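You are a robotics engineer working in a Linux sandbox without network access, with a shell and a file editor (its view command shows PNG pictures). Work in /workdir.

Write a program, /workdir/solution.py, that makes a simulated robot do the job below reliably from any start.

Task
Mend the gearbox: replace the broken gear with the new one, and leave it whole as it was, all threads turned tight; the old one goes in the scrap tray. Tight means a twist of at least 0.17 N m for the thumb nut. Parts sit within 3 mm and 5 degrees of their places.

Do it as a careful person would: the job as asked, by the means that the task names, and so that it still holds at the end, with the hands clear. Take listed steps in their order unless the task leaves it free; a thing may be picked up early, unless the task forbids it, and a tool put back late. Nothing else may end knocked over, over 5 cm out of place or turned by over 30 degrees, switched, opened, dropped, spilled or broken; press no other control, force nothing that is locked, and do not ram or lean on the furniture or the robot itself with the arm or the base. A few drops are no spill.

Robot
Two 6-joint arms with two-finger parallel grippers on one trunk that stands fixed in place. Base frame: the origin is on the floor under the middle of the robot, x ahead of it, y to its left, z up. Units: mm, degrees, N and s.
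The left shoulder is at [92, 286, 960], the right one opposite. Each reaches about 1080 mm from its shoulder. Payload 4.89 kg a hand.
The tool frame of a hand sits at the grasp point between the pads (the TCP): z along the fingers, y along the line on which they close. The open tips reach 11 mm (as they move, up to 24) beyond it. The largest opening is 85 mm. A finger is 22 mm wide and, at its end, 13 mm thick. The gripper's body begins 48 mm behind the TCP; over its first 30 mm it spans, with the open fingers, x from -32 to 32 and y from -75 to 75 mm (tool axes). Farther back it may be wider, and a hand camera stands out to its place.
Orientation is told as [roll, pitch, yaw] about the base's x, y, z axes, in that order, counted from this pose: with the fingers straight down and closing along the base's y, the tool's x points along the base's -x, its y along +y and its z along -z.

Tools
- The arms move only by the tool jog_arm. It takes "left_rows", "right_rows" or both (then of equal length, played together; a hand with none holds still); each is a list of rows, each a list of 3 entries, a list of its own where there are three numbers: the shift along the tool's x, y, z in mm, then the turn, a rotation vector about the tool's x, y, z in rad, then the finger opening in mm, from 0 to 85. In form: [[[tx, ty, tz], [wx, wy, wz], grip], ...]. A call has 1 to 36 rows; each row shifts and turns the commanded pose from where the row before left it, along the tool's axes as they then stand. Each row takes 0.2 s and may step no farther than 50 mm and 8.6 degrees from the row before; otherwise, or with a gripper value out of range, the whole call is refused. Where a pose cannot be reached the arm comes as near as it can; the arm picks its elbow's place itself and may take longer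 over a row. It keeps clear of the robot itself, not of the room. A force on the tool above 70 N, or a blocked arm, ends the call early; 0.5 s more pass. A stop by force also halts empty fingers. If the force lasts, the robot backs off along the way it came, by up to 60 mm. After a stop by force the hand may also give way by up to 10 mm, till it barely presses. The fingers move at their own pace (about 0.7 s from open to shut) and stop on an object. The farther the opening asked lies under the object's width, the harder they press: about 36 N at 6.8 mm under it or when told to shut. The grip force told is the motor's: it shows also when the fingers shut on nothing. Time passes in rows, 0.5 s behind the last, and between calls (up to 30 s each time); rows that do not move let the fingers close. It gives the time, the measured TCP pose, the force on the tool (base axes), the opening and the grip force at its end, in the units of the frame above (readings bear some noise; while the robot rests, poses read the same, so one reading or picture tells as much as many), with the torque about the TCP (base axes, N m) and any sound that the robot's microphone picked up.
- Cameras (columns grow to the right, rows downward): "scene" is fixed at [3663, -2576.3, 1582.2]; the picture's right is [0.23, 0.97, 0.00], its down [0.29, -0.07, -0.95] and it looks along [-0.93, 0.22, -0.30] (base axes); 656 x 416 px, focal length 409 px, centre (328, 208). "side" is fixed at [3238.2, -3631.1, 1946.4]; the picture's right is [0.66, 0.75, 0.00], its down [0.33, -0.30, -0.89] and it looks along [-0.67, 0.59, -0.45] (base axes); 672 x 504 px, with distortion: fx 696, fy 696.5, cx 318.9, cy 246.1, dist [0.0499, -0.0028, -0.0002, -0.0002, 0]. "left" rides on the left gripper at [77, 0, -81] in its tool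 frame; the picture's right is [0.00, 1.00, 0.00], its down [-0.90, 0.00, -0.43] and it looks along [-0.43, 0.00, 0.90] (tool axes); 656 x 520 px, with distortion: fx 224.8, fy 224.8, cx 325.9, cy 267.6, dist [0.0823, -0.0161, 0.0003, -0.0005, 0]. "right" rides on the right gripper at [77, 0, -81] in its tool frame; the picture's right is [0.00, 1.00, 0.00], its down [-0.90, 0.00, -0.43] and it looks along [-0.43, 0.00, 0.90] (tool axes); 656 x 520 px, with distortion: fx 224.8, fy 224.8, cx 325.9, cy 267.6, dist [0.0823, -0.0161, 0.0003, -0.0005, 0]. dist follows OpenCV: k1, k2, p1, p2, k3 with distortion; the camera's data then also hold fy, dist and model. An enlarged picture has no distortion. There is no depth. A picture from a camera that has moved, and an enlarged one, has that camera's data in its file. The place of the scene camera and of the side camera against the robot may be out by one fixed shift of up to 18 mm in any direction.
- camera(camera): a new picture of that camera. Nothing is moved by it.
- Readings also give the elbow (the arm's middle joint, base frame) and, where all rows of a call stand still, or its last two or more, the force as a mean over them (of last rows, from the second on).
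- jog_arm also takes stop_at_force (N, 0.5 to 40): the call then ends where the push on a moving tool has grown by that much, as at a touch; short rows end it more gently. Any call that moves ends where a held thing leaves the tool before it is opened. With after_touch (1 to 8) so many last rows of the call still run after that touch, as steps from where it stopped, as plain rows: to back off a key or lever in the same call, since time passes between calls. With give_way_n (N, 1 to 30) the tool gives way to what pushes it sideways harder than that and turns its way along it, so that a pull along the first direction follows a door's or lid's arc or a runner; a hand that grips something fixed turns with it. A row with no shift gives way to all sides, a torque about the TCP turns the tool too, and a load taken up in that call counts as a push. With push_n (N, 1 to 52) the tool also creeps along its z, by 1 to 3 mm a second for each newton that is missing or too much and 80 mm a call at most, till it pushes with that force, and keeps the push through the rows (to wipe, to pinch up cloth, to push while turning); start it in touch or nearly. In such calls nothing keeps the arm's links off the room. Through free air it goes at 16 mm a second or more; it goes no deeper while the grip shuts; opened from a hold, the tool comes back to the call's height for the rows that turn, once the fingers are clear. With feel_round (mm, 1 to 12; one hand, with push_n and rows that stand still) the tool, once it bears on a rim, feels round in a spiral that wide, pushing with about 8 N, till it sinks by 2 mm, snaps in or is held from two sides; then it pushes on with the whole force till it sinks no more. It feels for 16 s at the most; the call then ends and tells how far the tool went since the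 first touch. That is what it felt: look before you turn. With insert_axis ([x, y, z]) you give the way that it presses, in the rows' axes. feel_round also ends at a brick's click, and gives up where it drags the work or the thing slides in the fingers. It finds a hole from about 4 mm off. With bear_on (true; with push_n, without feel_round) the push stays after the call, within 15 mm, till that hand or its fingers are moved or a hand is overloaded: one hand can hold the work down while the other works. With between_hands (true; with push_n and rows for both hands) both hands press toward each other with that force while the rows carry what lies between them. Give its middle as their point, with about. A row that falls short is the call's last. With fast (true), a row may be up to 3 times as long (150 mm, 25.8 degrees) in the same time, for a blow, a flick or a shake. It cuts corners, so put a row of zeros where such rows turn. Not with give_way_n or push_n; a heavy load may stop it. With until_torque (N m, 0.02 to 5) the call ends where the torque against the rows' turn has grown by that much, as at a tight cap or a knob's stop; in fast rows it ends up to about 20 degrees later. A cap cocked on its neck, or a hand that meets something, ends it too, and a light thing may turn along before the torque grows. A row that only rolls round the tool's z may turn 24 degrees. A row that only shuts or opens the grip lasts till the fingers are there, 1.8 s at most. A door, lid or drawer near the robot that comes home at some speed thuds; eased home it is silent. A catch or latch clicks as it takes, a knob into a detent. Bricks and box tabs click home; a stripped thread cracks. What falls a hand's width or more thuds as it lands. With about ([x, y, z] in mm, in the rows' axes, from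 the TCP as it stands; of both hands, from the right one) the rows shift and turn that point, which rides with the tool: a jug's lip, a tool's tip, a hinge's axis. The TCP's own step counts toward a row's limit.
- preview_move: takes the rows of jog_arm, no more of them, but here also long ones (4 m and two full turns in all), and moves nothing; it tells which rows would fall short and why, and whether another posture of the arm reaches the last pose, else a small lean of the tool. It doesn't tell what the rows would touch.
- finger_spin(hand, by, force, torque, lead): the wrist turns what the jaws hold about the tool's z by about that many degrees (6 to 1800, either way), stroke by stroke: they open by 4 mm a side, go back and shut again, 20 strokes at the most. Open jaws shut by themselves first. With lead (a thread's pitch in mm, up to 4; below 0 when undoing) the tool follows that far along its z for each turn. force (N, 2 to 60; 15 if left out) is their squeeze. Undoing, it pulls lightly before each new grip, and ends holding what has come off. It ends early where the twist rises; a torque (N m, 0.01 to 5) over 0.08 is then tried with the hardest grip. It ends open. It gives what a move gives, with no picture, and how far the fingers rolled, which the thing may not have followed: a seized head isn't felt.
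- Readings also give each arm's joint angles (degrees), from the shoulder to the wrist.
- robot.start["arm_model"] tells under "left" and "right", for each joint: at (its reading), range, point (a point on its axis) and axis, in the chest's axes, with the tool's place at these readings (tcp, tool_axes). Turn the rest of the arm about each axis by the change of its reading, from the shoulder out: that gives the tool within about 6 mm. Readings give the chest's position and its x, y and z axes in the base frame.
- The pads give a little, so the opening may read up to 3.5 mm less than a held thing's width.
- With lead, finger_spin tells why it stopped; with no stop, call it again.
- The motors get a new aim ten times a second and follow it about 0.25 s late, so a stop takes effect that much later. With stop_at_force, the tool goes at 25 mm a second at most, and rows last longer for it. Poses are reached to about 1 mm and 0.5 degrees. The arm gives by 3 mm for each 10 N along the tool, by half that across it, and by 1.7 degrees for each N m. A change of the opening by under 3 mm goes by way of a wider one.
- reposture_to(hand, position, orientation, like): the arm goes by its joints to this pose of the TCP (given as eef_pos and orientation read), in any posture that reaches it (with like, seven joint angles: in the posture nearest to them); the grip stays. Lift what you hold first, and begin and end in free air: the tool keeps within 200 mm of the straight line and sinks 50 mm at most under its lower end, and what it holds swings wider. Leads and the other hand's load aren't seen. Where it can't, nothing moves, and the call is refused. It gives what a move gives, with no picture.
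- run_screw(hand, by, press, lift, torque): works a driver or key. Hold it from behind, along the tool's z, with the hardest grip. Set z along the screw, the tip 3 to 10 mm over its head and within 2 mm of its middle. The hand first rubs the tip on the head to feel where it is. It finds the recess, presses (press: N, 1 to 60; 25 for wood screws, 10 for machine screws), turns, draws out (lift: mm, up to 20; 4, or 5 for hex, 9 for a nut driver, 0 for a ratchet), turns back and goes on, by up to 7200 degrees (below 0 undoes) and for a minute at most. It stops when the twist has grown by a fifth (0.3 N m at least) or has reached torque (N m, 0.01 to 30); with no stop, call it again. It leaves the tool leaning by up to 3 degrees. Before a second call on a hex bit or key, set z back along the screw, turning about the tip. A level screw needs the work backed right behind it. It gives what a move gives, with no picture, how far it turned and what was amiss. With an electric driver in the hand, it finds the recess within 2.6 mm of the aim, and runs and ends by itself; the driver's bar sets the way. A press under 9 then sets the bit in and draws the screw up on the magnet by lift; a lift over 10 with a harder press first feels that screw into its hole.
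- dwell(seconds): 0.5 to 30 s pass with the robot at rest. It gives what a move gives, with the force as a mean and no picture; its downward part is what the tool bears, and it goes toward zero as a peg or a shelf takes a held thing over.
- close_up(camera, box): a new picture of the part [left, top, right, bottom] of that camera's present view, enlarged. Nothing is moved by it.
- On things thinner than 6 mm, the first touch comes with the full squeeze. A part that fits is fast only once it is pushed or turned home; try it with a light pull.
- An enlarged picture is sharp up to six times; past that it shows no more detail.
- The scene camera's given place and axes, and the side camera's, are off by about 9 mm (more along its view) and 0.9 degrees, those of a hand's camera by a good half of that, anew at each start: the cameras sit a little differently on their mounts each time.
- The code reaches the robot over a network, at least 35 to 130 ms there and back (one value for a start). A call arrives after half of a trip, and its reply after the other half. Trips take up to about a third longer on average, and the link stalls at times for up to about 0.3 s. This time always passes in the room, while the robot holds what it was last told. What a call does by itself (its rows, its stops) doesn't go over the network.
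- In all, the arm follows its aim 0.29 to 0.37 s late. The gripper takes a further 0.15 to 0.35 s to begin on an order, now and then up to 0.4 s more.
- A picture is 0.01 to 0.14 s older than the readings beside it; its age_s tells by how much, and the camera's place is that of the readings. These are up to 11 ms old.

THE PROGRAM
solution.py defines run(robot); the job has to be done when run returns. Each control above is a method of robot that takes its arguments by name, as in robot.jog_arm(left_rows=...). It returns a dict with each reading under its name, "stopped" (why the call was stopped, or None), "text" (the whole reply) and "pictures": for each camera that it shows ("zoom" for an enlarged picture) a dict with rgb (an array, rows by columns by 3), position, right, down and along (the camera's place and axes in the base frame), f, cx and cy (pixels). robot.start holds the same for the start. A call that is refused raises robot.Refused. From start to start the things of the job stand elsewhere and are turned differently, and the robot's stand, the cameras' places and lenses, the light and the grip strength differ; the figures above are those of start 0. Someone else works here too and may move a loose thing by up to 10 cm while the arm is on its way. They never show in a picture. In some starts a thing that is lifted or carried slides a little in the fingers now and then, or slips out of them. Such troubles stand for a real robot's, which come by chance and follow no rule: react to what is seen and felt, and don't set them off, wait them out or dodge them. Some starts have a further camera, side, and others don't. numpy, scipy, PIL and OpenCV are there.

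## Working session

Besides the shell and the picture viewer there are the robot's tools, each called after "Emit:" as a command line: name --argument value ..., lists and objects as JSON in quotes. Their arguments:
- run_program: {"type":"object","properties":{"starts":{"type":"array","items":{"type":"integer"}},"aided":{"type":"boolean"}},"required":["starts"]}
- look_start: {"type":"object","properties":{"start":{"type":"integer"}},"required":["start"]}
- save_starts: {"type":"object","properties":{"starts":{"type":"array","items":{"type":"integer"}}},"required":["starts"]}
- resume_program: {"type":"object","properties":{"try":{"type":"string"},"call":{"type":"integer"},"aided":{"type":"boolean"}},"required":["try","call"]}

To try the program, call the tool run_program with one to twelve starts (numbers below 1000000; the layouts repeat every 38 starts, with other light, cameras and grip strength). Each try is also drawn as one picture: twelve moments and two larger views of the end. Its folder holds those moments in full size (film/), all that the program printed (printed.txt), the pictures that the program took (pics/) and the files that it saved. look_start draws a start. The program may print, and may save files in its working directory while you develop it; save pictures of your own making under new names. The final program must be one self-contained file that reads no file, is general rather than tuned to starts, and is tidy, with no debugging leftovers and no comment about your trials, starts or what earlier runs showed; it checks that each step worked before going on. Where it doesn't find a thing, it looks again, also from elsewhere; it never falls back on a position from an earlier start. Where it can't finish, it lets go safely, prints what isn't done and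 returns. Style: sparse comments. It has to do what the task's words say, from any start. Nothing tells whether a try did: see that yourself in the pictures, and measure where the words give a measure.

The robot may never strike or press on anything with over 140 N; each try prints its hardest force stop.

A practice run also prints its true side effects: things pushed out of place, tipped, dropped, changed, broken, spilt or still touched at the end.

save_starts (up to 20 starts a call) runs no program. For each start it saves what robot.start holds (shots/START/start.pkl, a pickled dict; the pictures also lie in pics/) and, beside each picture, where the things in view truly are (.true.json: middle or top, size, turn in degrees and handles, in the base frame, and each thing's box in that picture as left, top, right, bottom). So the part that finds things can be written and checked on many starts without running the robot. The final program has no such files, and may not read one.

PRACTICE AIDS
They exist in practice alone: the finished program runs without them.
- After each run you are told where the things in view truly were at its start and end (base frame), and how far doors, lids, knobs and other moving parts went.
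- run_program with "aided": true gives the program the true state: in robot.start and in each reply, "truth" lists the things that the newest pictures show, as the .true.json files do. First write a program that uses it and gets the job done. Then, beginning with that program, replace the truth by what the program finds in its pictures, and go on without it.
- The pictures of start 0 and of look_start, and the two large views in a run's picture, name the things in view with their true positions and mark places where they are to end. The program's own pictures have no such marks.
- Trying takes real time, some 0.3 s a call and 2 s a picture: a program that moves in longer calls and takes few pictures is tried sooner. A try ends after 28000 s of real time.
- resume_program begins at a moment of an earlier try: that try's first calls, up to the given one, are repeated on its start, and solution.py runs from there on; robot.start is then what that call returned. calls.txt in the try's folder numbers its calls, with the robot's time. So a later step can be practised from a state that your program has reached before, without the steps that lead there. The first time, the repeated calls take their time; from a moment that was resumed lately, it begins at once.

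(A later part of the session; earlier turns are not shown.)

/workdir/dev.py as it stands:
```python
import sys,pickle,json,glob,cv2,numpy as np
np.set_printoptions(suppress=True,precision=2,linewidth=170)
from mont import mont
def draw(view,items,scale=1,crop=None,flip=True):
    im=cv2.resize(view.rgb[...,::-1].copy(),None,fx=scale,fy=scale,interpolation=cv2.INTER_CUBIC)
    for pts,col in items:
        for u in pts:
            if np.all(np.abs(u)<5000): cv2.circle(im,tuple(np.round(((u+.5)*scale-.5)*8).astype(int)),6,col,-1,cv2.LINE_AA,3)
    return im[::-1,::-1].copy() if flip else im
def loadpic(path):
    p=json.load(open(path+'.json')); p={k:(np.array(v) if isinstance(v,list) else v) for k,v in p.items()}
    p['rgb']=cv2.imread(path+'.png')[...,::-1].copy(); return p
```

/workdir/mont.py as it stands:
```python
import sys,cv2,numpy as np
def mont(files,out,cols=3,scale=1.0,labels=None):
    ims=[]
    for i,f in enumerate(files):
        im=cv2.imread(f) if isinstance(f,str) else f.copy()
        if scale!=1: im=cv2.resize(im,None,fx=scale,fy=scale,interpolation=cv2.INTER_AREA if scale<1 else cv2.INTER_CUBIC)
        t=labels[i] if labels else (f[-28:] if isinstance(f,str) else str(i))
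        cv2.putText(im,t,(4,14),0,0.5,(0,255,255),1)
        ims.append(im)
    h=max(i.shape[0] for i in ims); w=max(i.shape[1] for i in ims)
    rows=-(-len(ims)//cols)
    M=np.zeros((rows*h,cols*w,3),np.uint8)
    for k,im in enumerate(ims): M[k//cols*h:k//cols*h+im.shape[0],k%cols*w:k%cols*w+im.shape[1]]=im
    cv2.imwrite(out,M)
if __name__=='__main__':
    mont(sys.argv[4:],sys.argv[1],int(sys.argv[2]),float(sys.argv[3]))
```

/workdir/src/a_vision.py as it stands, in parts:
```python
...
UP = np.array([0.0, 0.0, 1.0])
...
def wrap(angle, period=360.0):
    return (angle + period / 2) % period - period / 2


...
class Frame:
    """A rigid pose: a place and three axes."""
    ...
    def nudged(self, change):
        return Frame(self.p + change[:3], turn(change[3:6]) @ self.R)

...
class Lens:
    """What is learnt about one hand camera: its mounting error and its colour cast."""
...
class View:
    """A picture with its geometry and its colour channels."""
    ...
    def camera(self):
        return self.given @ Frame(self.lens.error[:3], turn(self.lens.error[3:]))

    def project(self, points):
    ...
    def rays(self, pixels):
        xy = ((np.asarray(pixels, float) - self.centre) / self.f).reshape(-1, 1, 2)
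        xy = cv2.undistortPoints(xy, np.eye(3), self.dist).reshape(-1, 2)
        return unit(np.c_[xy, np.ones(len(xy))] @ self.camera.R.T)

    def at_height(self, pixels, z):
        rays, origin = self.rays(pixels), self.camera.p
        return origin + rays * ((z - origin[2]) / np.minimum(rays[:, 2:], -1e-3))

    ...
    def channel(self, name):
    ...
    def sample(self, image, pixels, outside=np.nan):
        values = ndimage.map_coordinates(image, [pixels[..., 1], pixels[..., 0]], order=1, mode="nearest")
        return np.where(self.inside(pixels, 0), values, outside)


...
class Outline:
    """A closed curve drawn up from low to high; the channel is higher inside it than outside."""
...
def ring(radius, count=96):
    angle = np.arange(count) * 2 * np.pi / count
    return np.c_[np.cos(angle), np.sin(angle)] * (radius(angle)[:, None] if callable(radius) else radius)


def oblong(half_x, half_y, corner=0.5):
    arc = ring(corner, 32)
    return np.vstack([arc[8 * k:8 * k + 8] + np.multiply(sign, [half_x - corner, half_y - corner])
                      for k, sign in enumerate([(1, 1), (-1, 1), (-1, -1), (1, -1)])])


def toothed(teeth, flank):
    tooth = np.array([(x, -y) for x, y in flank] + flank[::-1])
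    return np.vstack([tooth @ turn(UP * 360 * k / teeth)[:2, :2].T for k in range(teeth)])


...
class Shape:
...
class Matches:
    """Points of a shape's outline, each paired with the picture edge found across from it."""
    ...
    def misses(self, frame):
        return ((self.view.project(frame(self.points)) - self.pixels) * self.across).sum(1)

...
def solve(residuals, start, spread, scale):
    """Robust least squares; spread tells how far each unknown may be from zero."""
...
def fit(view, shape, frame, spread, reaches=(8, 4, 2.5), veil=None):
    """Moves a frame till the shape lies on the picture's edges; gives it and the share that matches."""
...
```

View /workdir/v/a.png

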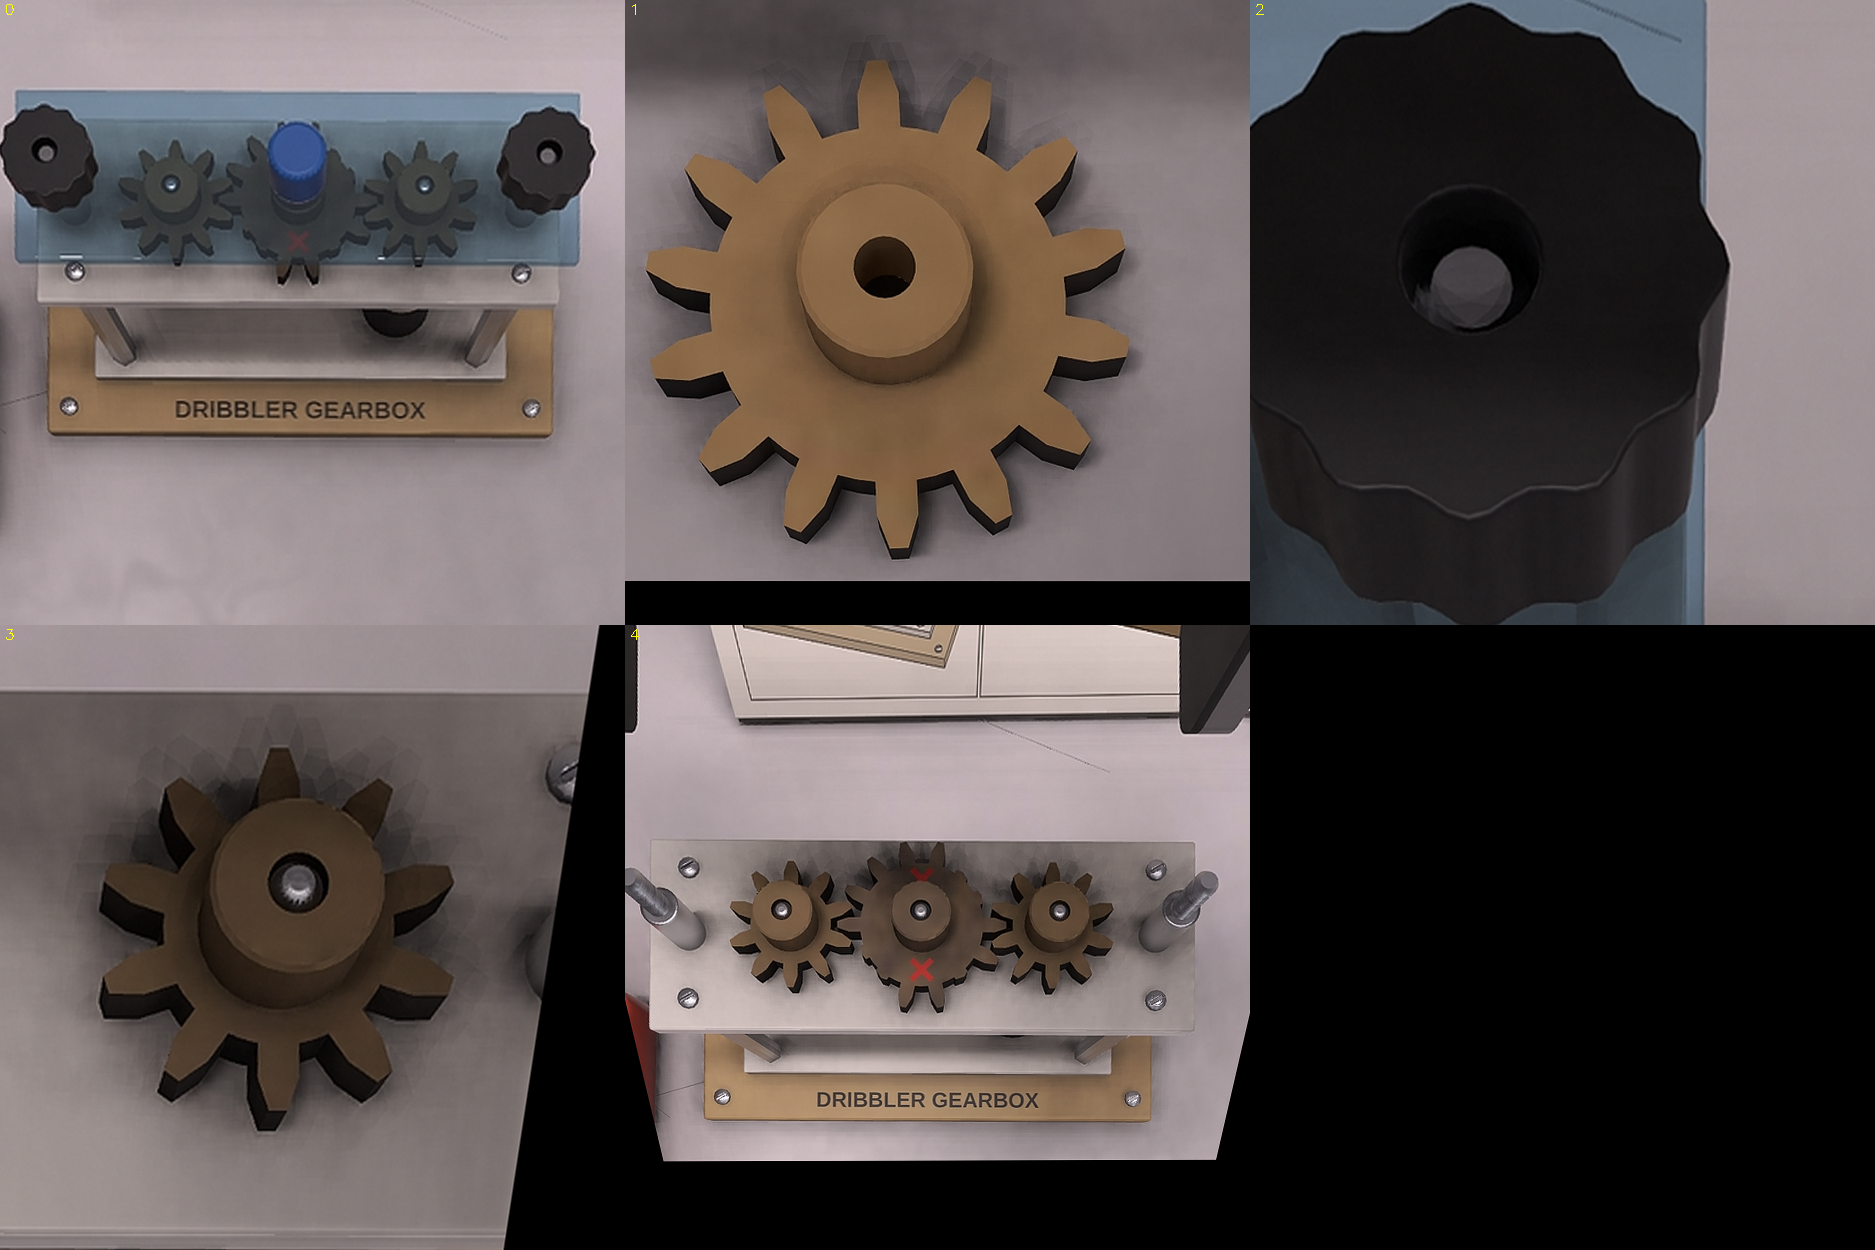

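```bash
cd /workdir; cat > src/b_shapes.py <<'E'


STUD = 68.0
PINION = 36.5
GEAR_SEAT = 94.6
COVER_SEAT = 111.0
NUT_SEAT = 115.0
BOX_TOP = 129.0
TOOTH = 360 / 14
PINION_TOOTH = 36.0


def gear_shape(teeth, root, tip):
    rim = toothed(teeth, [(tip, 0.8), (tip - 3.0, 2.0), (root - 0.12, 2.0)][::-1])
    return Shape([Outline(rim, 6, 6, "brass", 0.8), Outline(ring(2.75), 15, 15, "dark", 0.6)],
                 [(0, 0, 8.3, None, 6.01, 14.99)])


def nut_outline(at=(0, 0), z=0.0):
    return Outline(ring(lambda a: 12.0 + 0.5 * np.cos(12 * a)), z + 3, z + 13, "dark", 0.7, at)


def cover_outlines(z=0.0):
    return [Outline(oblong(80, 24), z, z + 4, "blue", 2.0), Outline(ring(7.9), z + 4, z + 17.4, "blue", 1.0)]


def box_shape(D=(100,48,8,160/2,24)):
    base = Outline(oblong(D[0], D[1], 1.0), 0, D[2], "yellow", 2.5)
    nuts = [nut_outline((x, 0), NUT_SEAT) for x in (-STUD, STUD)]
    blockers = [(0, 0, 81, 29, 88, 94), (0, 0, 80, 24, COVER_SEAT + 0.01, NUT_SEAT - 0.01)]
    blockers += [(x, 0, 11.3, None, NUT_SEAT + 3.01, NUT_SEAT + 12.99) for x in (-STUD, STUD)]
    return Shape([base, *nuts, *cover_outlines(COVER_SEAT)], blockers)


GEAR = gear_shape(14, 17.25, 23.55)
SMALL_GEAR = gear_shape(10, 11.25, 17.55)
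NUT = Shape([nut_outline()])
COVER = Shape(cover_outlines())
GEARBOX = box_shape()
KNOB = np.array([0, 0, COVER_SEAT + 11.0])


def blobs(mask, least):
    count, _, stats, centres = cv2.connectedComponentsWithStats(mask.astype(np.uint8))
    return [(centres[k], stats[k, cv2.CC_STAT_AREA]) for k in range(1, count) if stats[k, cv2.CC_STAT_AREA] >= least]


def balance(view):
    """Takes the brightest large surface, the bench, as white."""
    pixels = view.rgb.reshape(-1, 3).astype(float)
    level = pixels.min(1)
    low, high = np.percentile(level, [82, 97])
    white = np.median(pixels[(level >= low) & (level <= high)], 0)
    view.lens.white = white / white.mean()


def knob_blobs(view):
    return blobs((view.channel("blue") > 0.62) & (view.channel("blue") + view.channel("red") > 0.25), 6)


def box_likeness(view, knob):
    """How well two dark nuts and a blue plate surround a knob, and the turn at which they do."""
    yaws = np.arange(0, 180, 2.0)
    way = np.stack([np.cos(np.radians(yaws)), np.sin(np.radians(yaws)), 0 * yaws], 1)[:, None]
    side = np.cross(UP, way)

    def mean(channel, places, z):
        x, y = np.array(places, float).T[:, None, :, None]
        values = view.sample(view.channel(channel), view.project(knob + x * way + y * side + z * UP))
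        return np.nan_to_num(values.mean(1), nan=0.0)

    plate = [(x, y) for x in (-50, -22, 22, 50) for y in (-19, 19)]
    rim = ring(7.5, 8)
    dark = np.maximum(*(mean("light", rim + (x, 0), 2) for x in (-STUD, STUD)))
    around = mean("light", [(x, y) for x in (-100, 100) for y in (-12, 12)], 0)
    score = np.minimum(np.clip(around - dark, 0, 1.0), 5 * mean("blue", plate, -7)) * (dark > 0)
    score += 0.2 * np.clip(around - dark, 0, 2) * (score > 0)
    best = int(np.argmax(ndimage.uniform_filter1d(score, 3, mode="wrap")))
    return score[best], yaws[best]


def find_gearbox(views):
    """Triangulates the blue knob that has a thumb nut on either side."""
    sights = [(view, view.rays(pixel)[0], area) for view in views for pixel, area in knob_blobs(view)]
    best, found = 0.45, None
    for k, (one, a, area_a) in enumerate(sights):
        for two, b, area_b in sights[:k]:
            if one is two or a @ b > math.cos(math.radians(20)):
                continue
            s, t = np.linalg.lstsq(np.c_[a, -b], two.camera.p - one.camera.p, rcond=None)[0]
            p, q = one.camera.p + s * a, two.camera.p + t * b
            areas = np.array([area_a / one.scale(p) ** 2, area_b / two.scale(q) ** 2])
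            if min(s, t) < 80 or np.linalg.norm(p - q) > 25 or areas.min() < 70 or areas.max() > 700:
                continue
            (score_a, yaw_a), (score_b, yaw_b) = box_likeness(one, p), box_likeness(two, q)
            if min(score_a, score_b) > best and abs(wrap(yaw_a - yaw_b, 180)) < 12:
                best = min(score_a, score_b)
                found = Frame((p + q) / 2 - KNOB, wrap(yaw_a + wrap(yaw_b - yaw_a, 180) / 2, 180))
    return found


def calibrate(views, box, shape=None):
    """Finds the gearbox's pose and the cameras' mounting errors together from views of the gearbox."""
    shape = shape or GEARBOX
    lenses = list({id(view.lens): view.lens for view in views}.values())
    matches = []
    for view in views:
        knob = box(KNOB)
        spots = [view.at_height(pixel, knob[2])[0] for pixel, _ in knob_blobs(view) if _ > 60 * view.scale(knob) ** 2]
        spot = min(spots, key=lambda p: np.linalg.norm(p - knob), default=None)
        if spot is None or np.linalg.norm(spot - knob) > 35:
            continue
        guess = Frame(spot - KNOB, box.yaw + wrap(box_likeness(view, spot)[1] - box.yaw, 180))
        frame, share = fit(view, shape, guess, [4, 4, 6, 1.5, 1.5, 3], (14, 10, 7, 4, 2.5))
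        if share > 0.4:
            matches.append(Matches(view, shape, frame, 2.5))

    def placed(x):
        for k, lens in enumerate(lenses):
            lens.error = x[4 + 6 * k:10 + 6 * k].copy()
        return box.nudged(np.r_[x[:3], 0, 0, x[3]])

    def residuals(x):
        frame = placed(x)
        return np.concatenate([m.residuals(frame) for m in matches])

    if not matches:
        return box, []
    spread = np.r_[30, 30, 30, 10, np.tile([4, 4, 4, 0.5, 0.5, 0.5], len(lenses))]
    x = np.r_[np.zeros(4), np.concatenate([lens.error for lens in lenses])]
    for scale in (30, 4, 1):
        x = solve(residuals, x, spread, scale)
    matches = [Matches(m.view, shape, placed(x), 2.5) for m in matches]
    frame = placed(solve(residuals, x, spread, 0.7))
    return frame, [m.view for m in matches if m.share(frame) > 0.4]
E
cat > t2.py <<'E'
from dev import *
import time
exec(open('src/a_vision.py').read());exec(open('src/b_shapes.py').read())
ims=[];out={}
for s in (0,1,2,3,4,5,6,7,8,9,10,15):
    D=pickle.load(open(f'runs/009_start{s}/data.pkl','rb'))
    ln={'left':Lens(),'right':Lens()}
    sv=[View(o['pictures'][side],ln[side]) for side,o in D['survey']]
    for v in sv[:2]: balance(v)
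    t=time.time()
    b=find_gearbox(sv[:2])
    tr=np.array([*D['c'][:2],740])
    if b is None: print(s,'none',[len(knob_blobs(v)) for v in sv[:2]]);continue
    print(s,'coarse',b.p-tr,round(wrap(b.yaw-D['yaw'],180),1),ln['left'].white,end=' ')
    for side in ln:
        vs=[View(z['pictures']['zoom'],ln[side]) for sd,r,z in D['cal'] if sd==side]
        f,good=calibrate(vs,b)
        print('\n    ',side,f.p-tr,round(wrap(f.yaw-D['yaw'],180),2),ln[side].error,[round(Matches(v,GEARBOX,f,2.5).share(f),2) for v in vs],len(good),end='')
        out[s,side]=ln[side].error
        if s==3 and side=='left':
            for v in vs:
                m=Matches(v,GEARBOX,f,2.5); ims.append(draw(v,[(v.project(f(m.points)),(0,255,0)),(m.pixels[m.weight>0],(0,0,255))],1.4))
    print(round(time.time()-t,1))
mont(ims,'v/a.png',2)
pickle.dump(out,open('err.pkl','wb'))
E
python3 t2.py
```

```text
0 coarse [-4.35 -1.14  8.04] 0.0 [0.99 0.98 1.03] 
     left [ 0.47 -1.28  0.79] 0.71 [-3.23 -3.54 -0.06  0.22  0.62 -0.79] [0.69, 0.87, 0.6, 0.62] 3
     right [ 0.57 -0.72 -0.23] -0.02 [-1.11 -0.69  7.09 -0.25  0.08  0.43] [0.72, 0.74, 0.83, 0.74] 42.5
1 coarse [ 7.56 -5.35 -7.51] -2.0 [1.01 0.96 1.03] 
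     left [-1.01  0.6   1.97] 0.37 [ 5.66  2.49 -7.43  0.17 -0.37 -0.75] [0.76, 0.92, 0.94, 0.74] 4
     right [-0.52 -0.57  0.36] -0.34 [  5.46  -0.9  -10.1   -0.07  -0.05  -0.11] [0.85, 0.78, 0.9, 0.89] 42.0
2 coarse [ 5.23 -5.49 -4.6 ] 0.0 [1.   0.97 1.03] 
     left [ 0.76 -0.62  0.72] 0.32 [ 0.93  0.98  6.13 -0.04 -0.35 -0.5 ] [0.75, 0.91, 0.81, 0.7] 4
     right [ 0.5  -0.14  0.33] -0.47 [ 4.4  -1.48 -8.67 -0.    0.04  0.83] [0.8, 0.77, 0.87, 0.91] 42.2
3 none [2, 2]
4 coarse [-5.76 -1.57  0.58] 0.0 [1.04 0.96 1.  ] 
     left [-0.49 -1.09 -0.18] -0.49 [ 5.12  6.27 -2.79  0.22 -0.54  0.22] [0.82, 0.89, 0.89, 0.36] 3
     right [ 0.39 -0.77 -0.19] -0.05 [-4.48  2.33 -9.99  0.01  0.01  0.42] [0.87, 0.79, 0.93, 0.93] 32.6
5 coarse [ 9.38 -0.29 -9.92] 1.0 [0.99 0.97 1.04] 
     left [-1.13 -0.43  1.13] 0.18 [-5.56  3.76 -8.26  0.05  0.12  0.3 ] [0.68, 0.9, 0.88, 0.74] 4
     right [-0.21 -0.98 -0.05] -0.3 [  0.51   1.94 -11.08  -0.22   0.06  -0.87] [0.8, 0.79, 0.89, 0.88] 42.5
6 coarse [-0.43 -0.92  5.72] 0.0 [0.99 0.95 1.05] 
     left [-0.89  0.54  2.25] 0.23 [-4.31 -0.47  1.61  0.01  0.27 -0.13] [0.71, 0.68, 0.73, 0.81] 4
     right [-0.62 -2.6   4.11] 0.01 [ 0.71  3.34  2.46  0.66 -0.1  -0.29] [0.8, 0.12, 0.06, 0.86] 22.1
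7 coarse [-4.97  2.49  8.66] 0.0 [1.04 0.98 0.97] 
     left [-0.16 -1.08  0.64] 0.41 [ 0.19 -4.3   2.49 -0.39 -0.06 -0.4 ] [0.64, 0.82, 0.8, 0.74] 3
     right [ 0.29 -0.8  -0.33] -0.08 [-4.98 -1.36  4.61 -0.14  0.01 -0.21] [0.76, 0.75, 0.91, 0.91] 31.8
8 coarse [ 2.25 -2.56  3.56] -1.0 [0.96 0.94 1.1 ] 
     left [-0.31  1.01  1.6 ] 0.06 [ 2.51 -0.28 -6.43  0.11  0.25  0.01] [0.77, 0.85, 0.82, 0.48] 3
     right [-0.5  -0.7   2.19] 0.41 [-0.   -2.29 -1.99  0.3   0.52 -0.28] [0.83, 0.41, 0.11, 0.84] 22.0
9 coarse [-1.85  2.05 -0.83] 0.0 [0.95 0.98 1.07] 
     left [ 1.45 -1.44 -3.61] -0.12 [ 0.35 -1.19 -0.99  0.5  -0.38 -0.48] [0.85, 0.9, 0.06, 0.05] 2
     right [0.07 0.43 0.6 ] -0.3 [-0.12  4.02 -4.12 -0.12 -0.36  0.55] [0.83, 0.78, 0.87, 0.91] 42.0
10 coarse [ 0.57 -1.37 -2.88] -1.0 [1.01 0.97 1.02] 
     left [0.46 0.37 0.08] 0.19 [ 1.85  6.64 -0.41 -0.46 -0.25  0.36] [0.85, 0.94, 0.92, 0.75] 3
     right [-0.06  0.09  0.94] 0.42 [ 3.65 -1.92 -3.3  -0.08  0.07 -0.39] [0.77, 0.55, 0.54, 0.87] 21.9
15 coarse [ 3.1  -2.87  1.44] 0.0 [1.01 0.96 1.03] 
     left [ 1.08 -0.52  1.18] 0.06 [-3.37 -1.34  7.73 -0.25 -0.02  0.39] [0.77, 0.93, 0.74, 0.72] 4
     right [ 0.61  0.01 -0.5 ] -0.61 [ -1.36  -1.67 -11.25  -0.02  -0.19   0.22] [0.82, 0.82, 0.88, 0.9] 32.0Traceback (most recent call last):
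  File "/workdir/t2.py", line 24, in <module>
    mont(ims,'v/a.png',2)
    ~~~~^^^^^^^^^^^^^^^^^
  File "/workdir/mont.py", line 10, in mont
    h=max(i.shape[0] for i in ims); w=max(i.shape[1] for i in ims)
ValueError: max() iterable argument is empty
```

View /workdir/v/a.png

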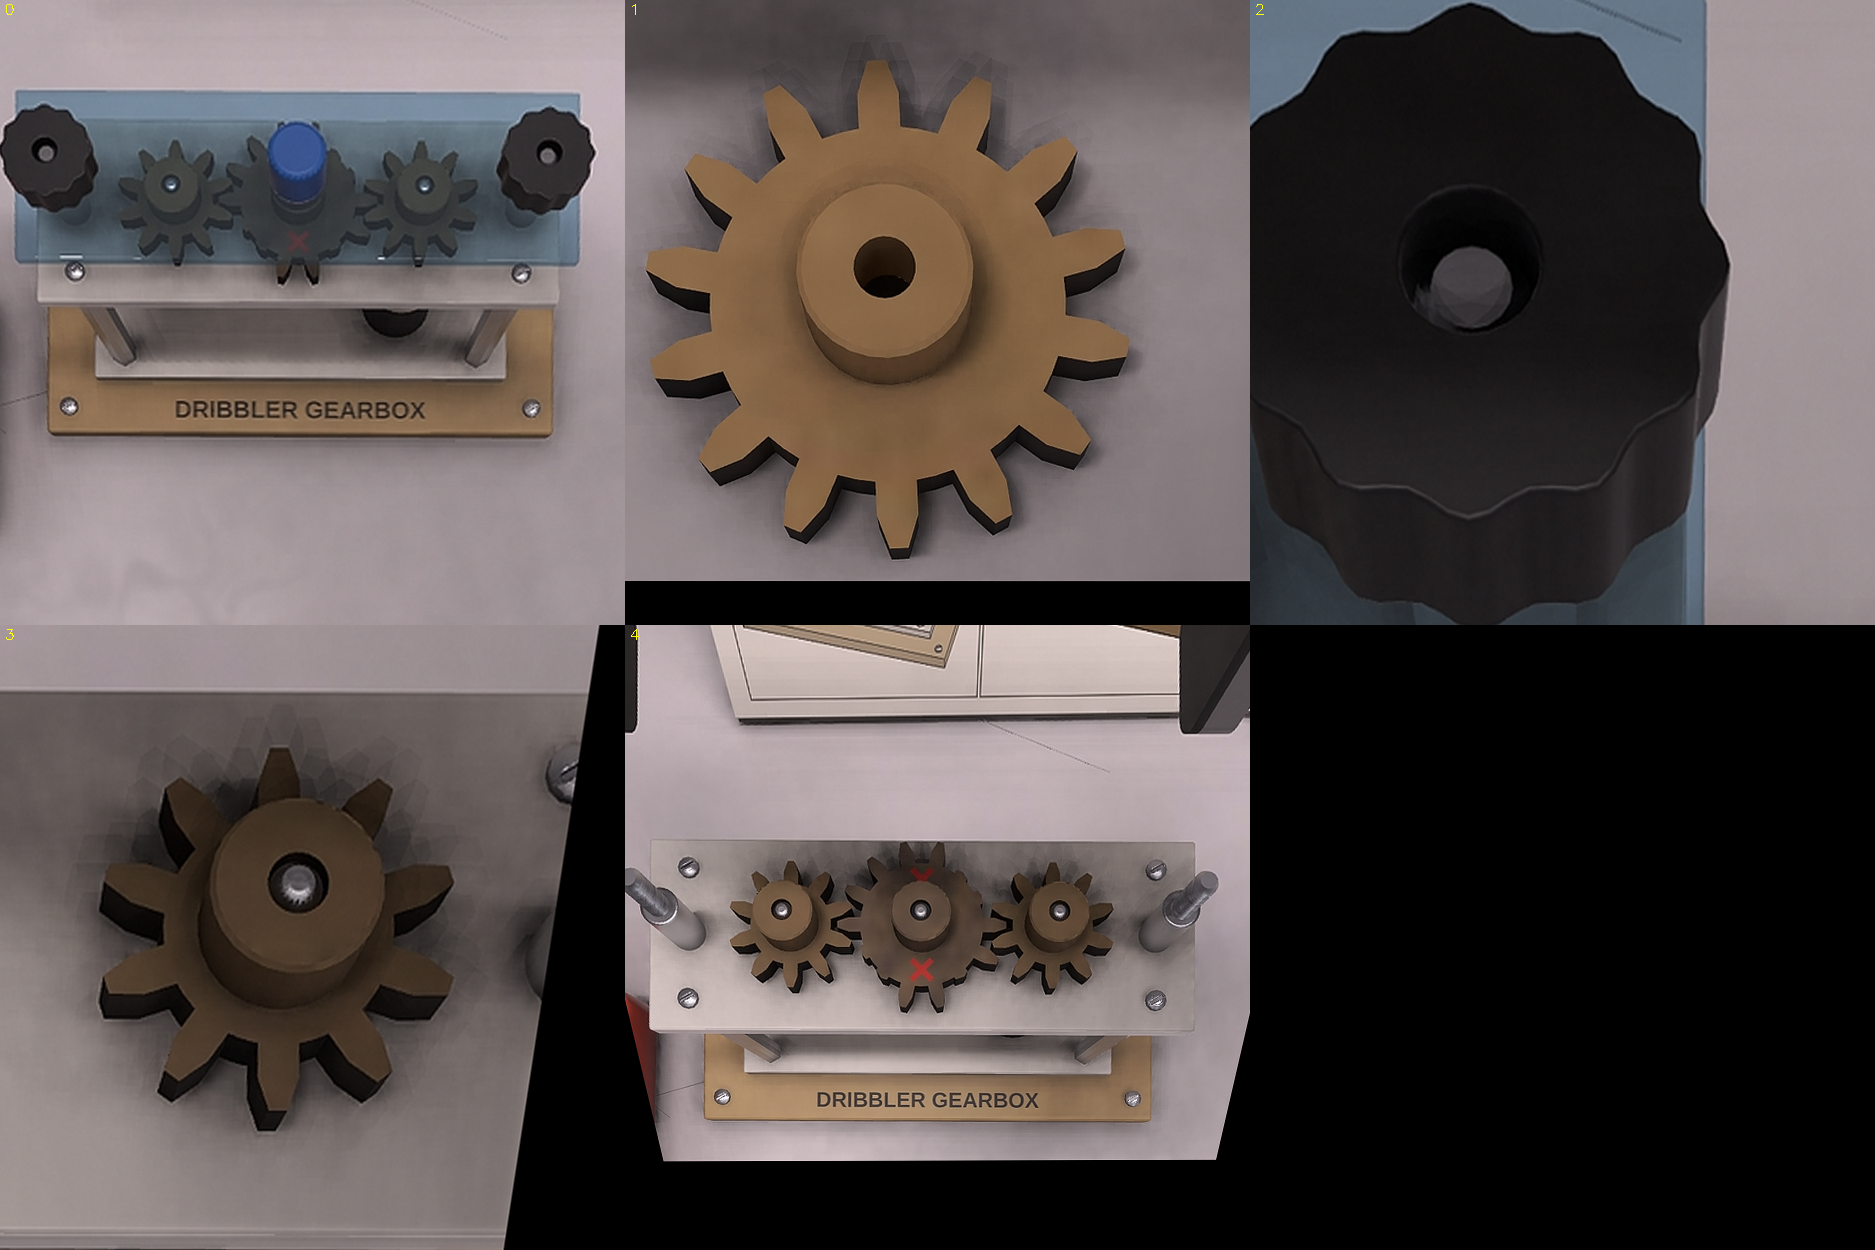

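```bash
cd /workdir; cat > t3.py <<'E'
from dev import *
exec(open('src/a_vision.py').read());exec(open('src/b_shapes.py').read())
V=[]
for s in (0,1,2,4,5,7,10,15):
    D=pickle.load(open(f'runs/009_start{s}/data.pkl','rb'))
    ln={'left':Lens(),'right':Lens()}
    for side,o in D['survey'][:2]: balance(View(o['pictures'][side],ln[side]))
    box=Frame([*D['c'][:2],740],D['yaw'])
    for sd,r,z in D['cal']:
        v=View(z['pictures']['zoom'],ln[sd]); knob=box(KNOB)
        spots=[v.at_height(p,knob[2])[0] for p,a in knob_blobs(v) if a>60*v.scale(knob)**2]
        spot=min(spots,key=lambda p:np.linalg.norm(p-knob))
        f,sh=fit(v,GEARBOX,Frame(spot-KNOB,box.yaw),[4,4,6,1.5,1.5,3],(14,10,7,4,2.5))
        V.append([s,sd,v,f,sh,box])
print([round(v[4],2) for v in V])
V=[v for v in V if v[4]>.7]
names='bx by bz nr nlo nhi cx cy clo chi kr khi'.split()
D0=np.array([100,48,8,12,118,128,80,24,111,115,7.9,128.4])
def shape(D):
    s=box_shape(); d=dict(zip(names,D))
    s.outlines=[Outline(oblong(d['bx'],d['by'],1.),0,d['bz'],'yellow',2.5),*[Outline(ring(lambda a:d['nr']+.5*np.cos(12*a)),d['nlo'],d['nhi'],'dark',.7,(x,0)) for x in(-68,68)],
      Outline(oblong(d['cx'],d['cy']),d['clo'],d['chi'],'blue',2.),Outline(ring(d['kr']),115,d['khi'],'blue',1.)]
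    return s
def deform(P,D,dD):
    d=dict(zip(names,D));e=dict(zip(names,dD));Q=P.copy()
    b=P[:,2]<20; Q[b,0]*=1+e['bx']/d['bx'];Q[b,1]*=1+e['by']/d['by'];Q[b&(P[:,2]>1),2]+=e['bz']
    rn=np.hypot(np.abs(P[:,0])-68,P[:,1]); n=(rn<13)&(P[:,2]>116.5); c=np.c_[np.sign(P[:,0])*68,0*rn]
    Q[n,:2]=c[n]+(P[n,:2]-c[n])*(1+e['nr']/12);Q[n&(P[:,2]>123),2]+=e['nhi'];Q[n&(P[:,2]<123),2]+=e['nlo']
    k=~b&(np.hypot(P[:,0],P[:,1])<9);Q[k,:2]*=1+e['kr']/8;Q[k&(P[:,2]>120),2]+=e['khi']
    c=~b&~n&~k;Q[c,0]*=1+e['cx']/80;Q[c,1]*=1+e['cy']/24;Q[c&(P[:,2]>113),2]+=e['chi'];Q[c&(P[:,2]<113),2]+=e['clo']
    return Q
for it in range(4):
    S=shape(D0);A=np.zeros((12,12));bb=np.zeros(12);tot=[]
    for e in V:
        v=e[2];e[3],sh=fit(v,S,e[3],[4,4,6,1.5,1.5,3],(5,3) if it<2 else (2.5,));f=e[3];m=Matches(v,S,f,5 if it<2 else 2.5)
        r=m.misses(f);w=m.weight/np.sqrt(1+(r/(2 if it<2 else .7))**2);P=m.points.copy();tot.append(np.median(np.abs(r[m.weight>0])))
        Jp=np.array([(m.misses(f.nudged(np.eye(6)[i]*.01))-r)/.01 for i in range(6)]).T*w[:,None];Jd=[]
        for i in range(12):
            m.points=deform(P,D0,np.eye(12)[i]*.01);Jd.append((m.misses(f)-r)/.01)
        Jd=np.array(Jd).T*w[:,None];Pr=lambda X:X-Jp@np.linalg.lstsq(Jp,X,rcond=None)[0]
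        A+=Pr(Jd).T@Pr(Jd);bb+=Pr(Jd).T@Pr(r*w)
    A[5,5]+=1e6;A[9,9]+=1e3
    D0=D0-np.linalg.solve(A,bb);print(dict(zip(names,np.round(D0,2).tolist())),np.mean(tot))
ims=[]
for e in V[8:12]:
    v,f=e[2],e[3];m=Matches(v,S,f,2.5); ims.append(draw(v,[(v.project(f(m.points)),(0,255,0)),(m.pixels[m.weight>0],(0,0,255))],1.3))
mont(ims,'v/a.png',2)
pickle.dump([(e[0],e[1],e[2].given.p,e[2].given.R,e[3].p,e[3].R,e[5].p,e[5].R) for e in V],open('he.pkl','wb'))
E
python3 t3.py
```

```text
[0.55, 0.87, 0.61, 0.69, 0.84, 0.79, 0.84, 0.75, 0.84, 0.94, 0.9, 0.81, 0.86, 0.81, 0.93, 0.91, 0.81, 0.9, 0.89, 0.74, 0.85, 0.8, 0.92, 0.88, 0.85, 0.91, 0.89, 0.7, 0.87, 0.85, 0.94, 0.93, 0.8, 0.91, 0.88, 0.78, 0.82, 0.8, 0.9, 0.88, 0.65, 0.87, 0.75, 0.75, 0.88, 0.8, 0.91, 0.93, 0.84, 0.93, 0.92, 0.8, 0.76, 0.69, 0.84, 0.86, 0.85, 0.93, 0.89, 0.73, 0.87, 0.85, 0.9, 0.91]
{'bx': 99.54, 'by': 47.19, 'bz': 8.74, 'nr': 11.89, 'nlo': 118.71, 'nhi': 128.0, 'cx': 79.86, 'cy': 23.85, 'clo': 111.88, 'chi': 114.98, 'kr': 7.53, 'khi': 128.62} 0.4559537812851574
{'bx': 99.54, 'by': 47.15, 'bz': 8.72, 'nr': 11.88, 'nlo': 118.75, 'nhi': 128.0, 'cx': 79.85, 'cy': 23.85, 'clo': 111.95, 'chi': 114.97, 'kr': 7.48, 'khi': 128.71} 0.1506518525039327
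{'bx': 99.58, 'by': 47.29, 'bz': 8.65, 'nr': 11.88, 'nlo': 118.75, 'nhi': 128.0, 'cx': 79.85, 'cy': 23.73, 'clo': 111.73, 'chi': 114.97, 'kr': 7.51, 'khi': 128.67} 0.1497422041821072
{'bx': 99.59, 'by': 47.34, 'bz': 8.63, 'nr': 11.88, 'nlo': 118.75, 'nhi': 128.0, 'cx': 79.85, 'cy': 23.71, 'clo': 111.69, 'chi': 114.97, 'kr': 7.52, 'khi': 128.65} 0.13700220220047885
```

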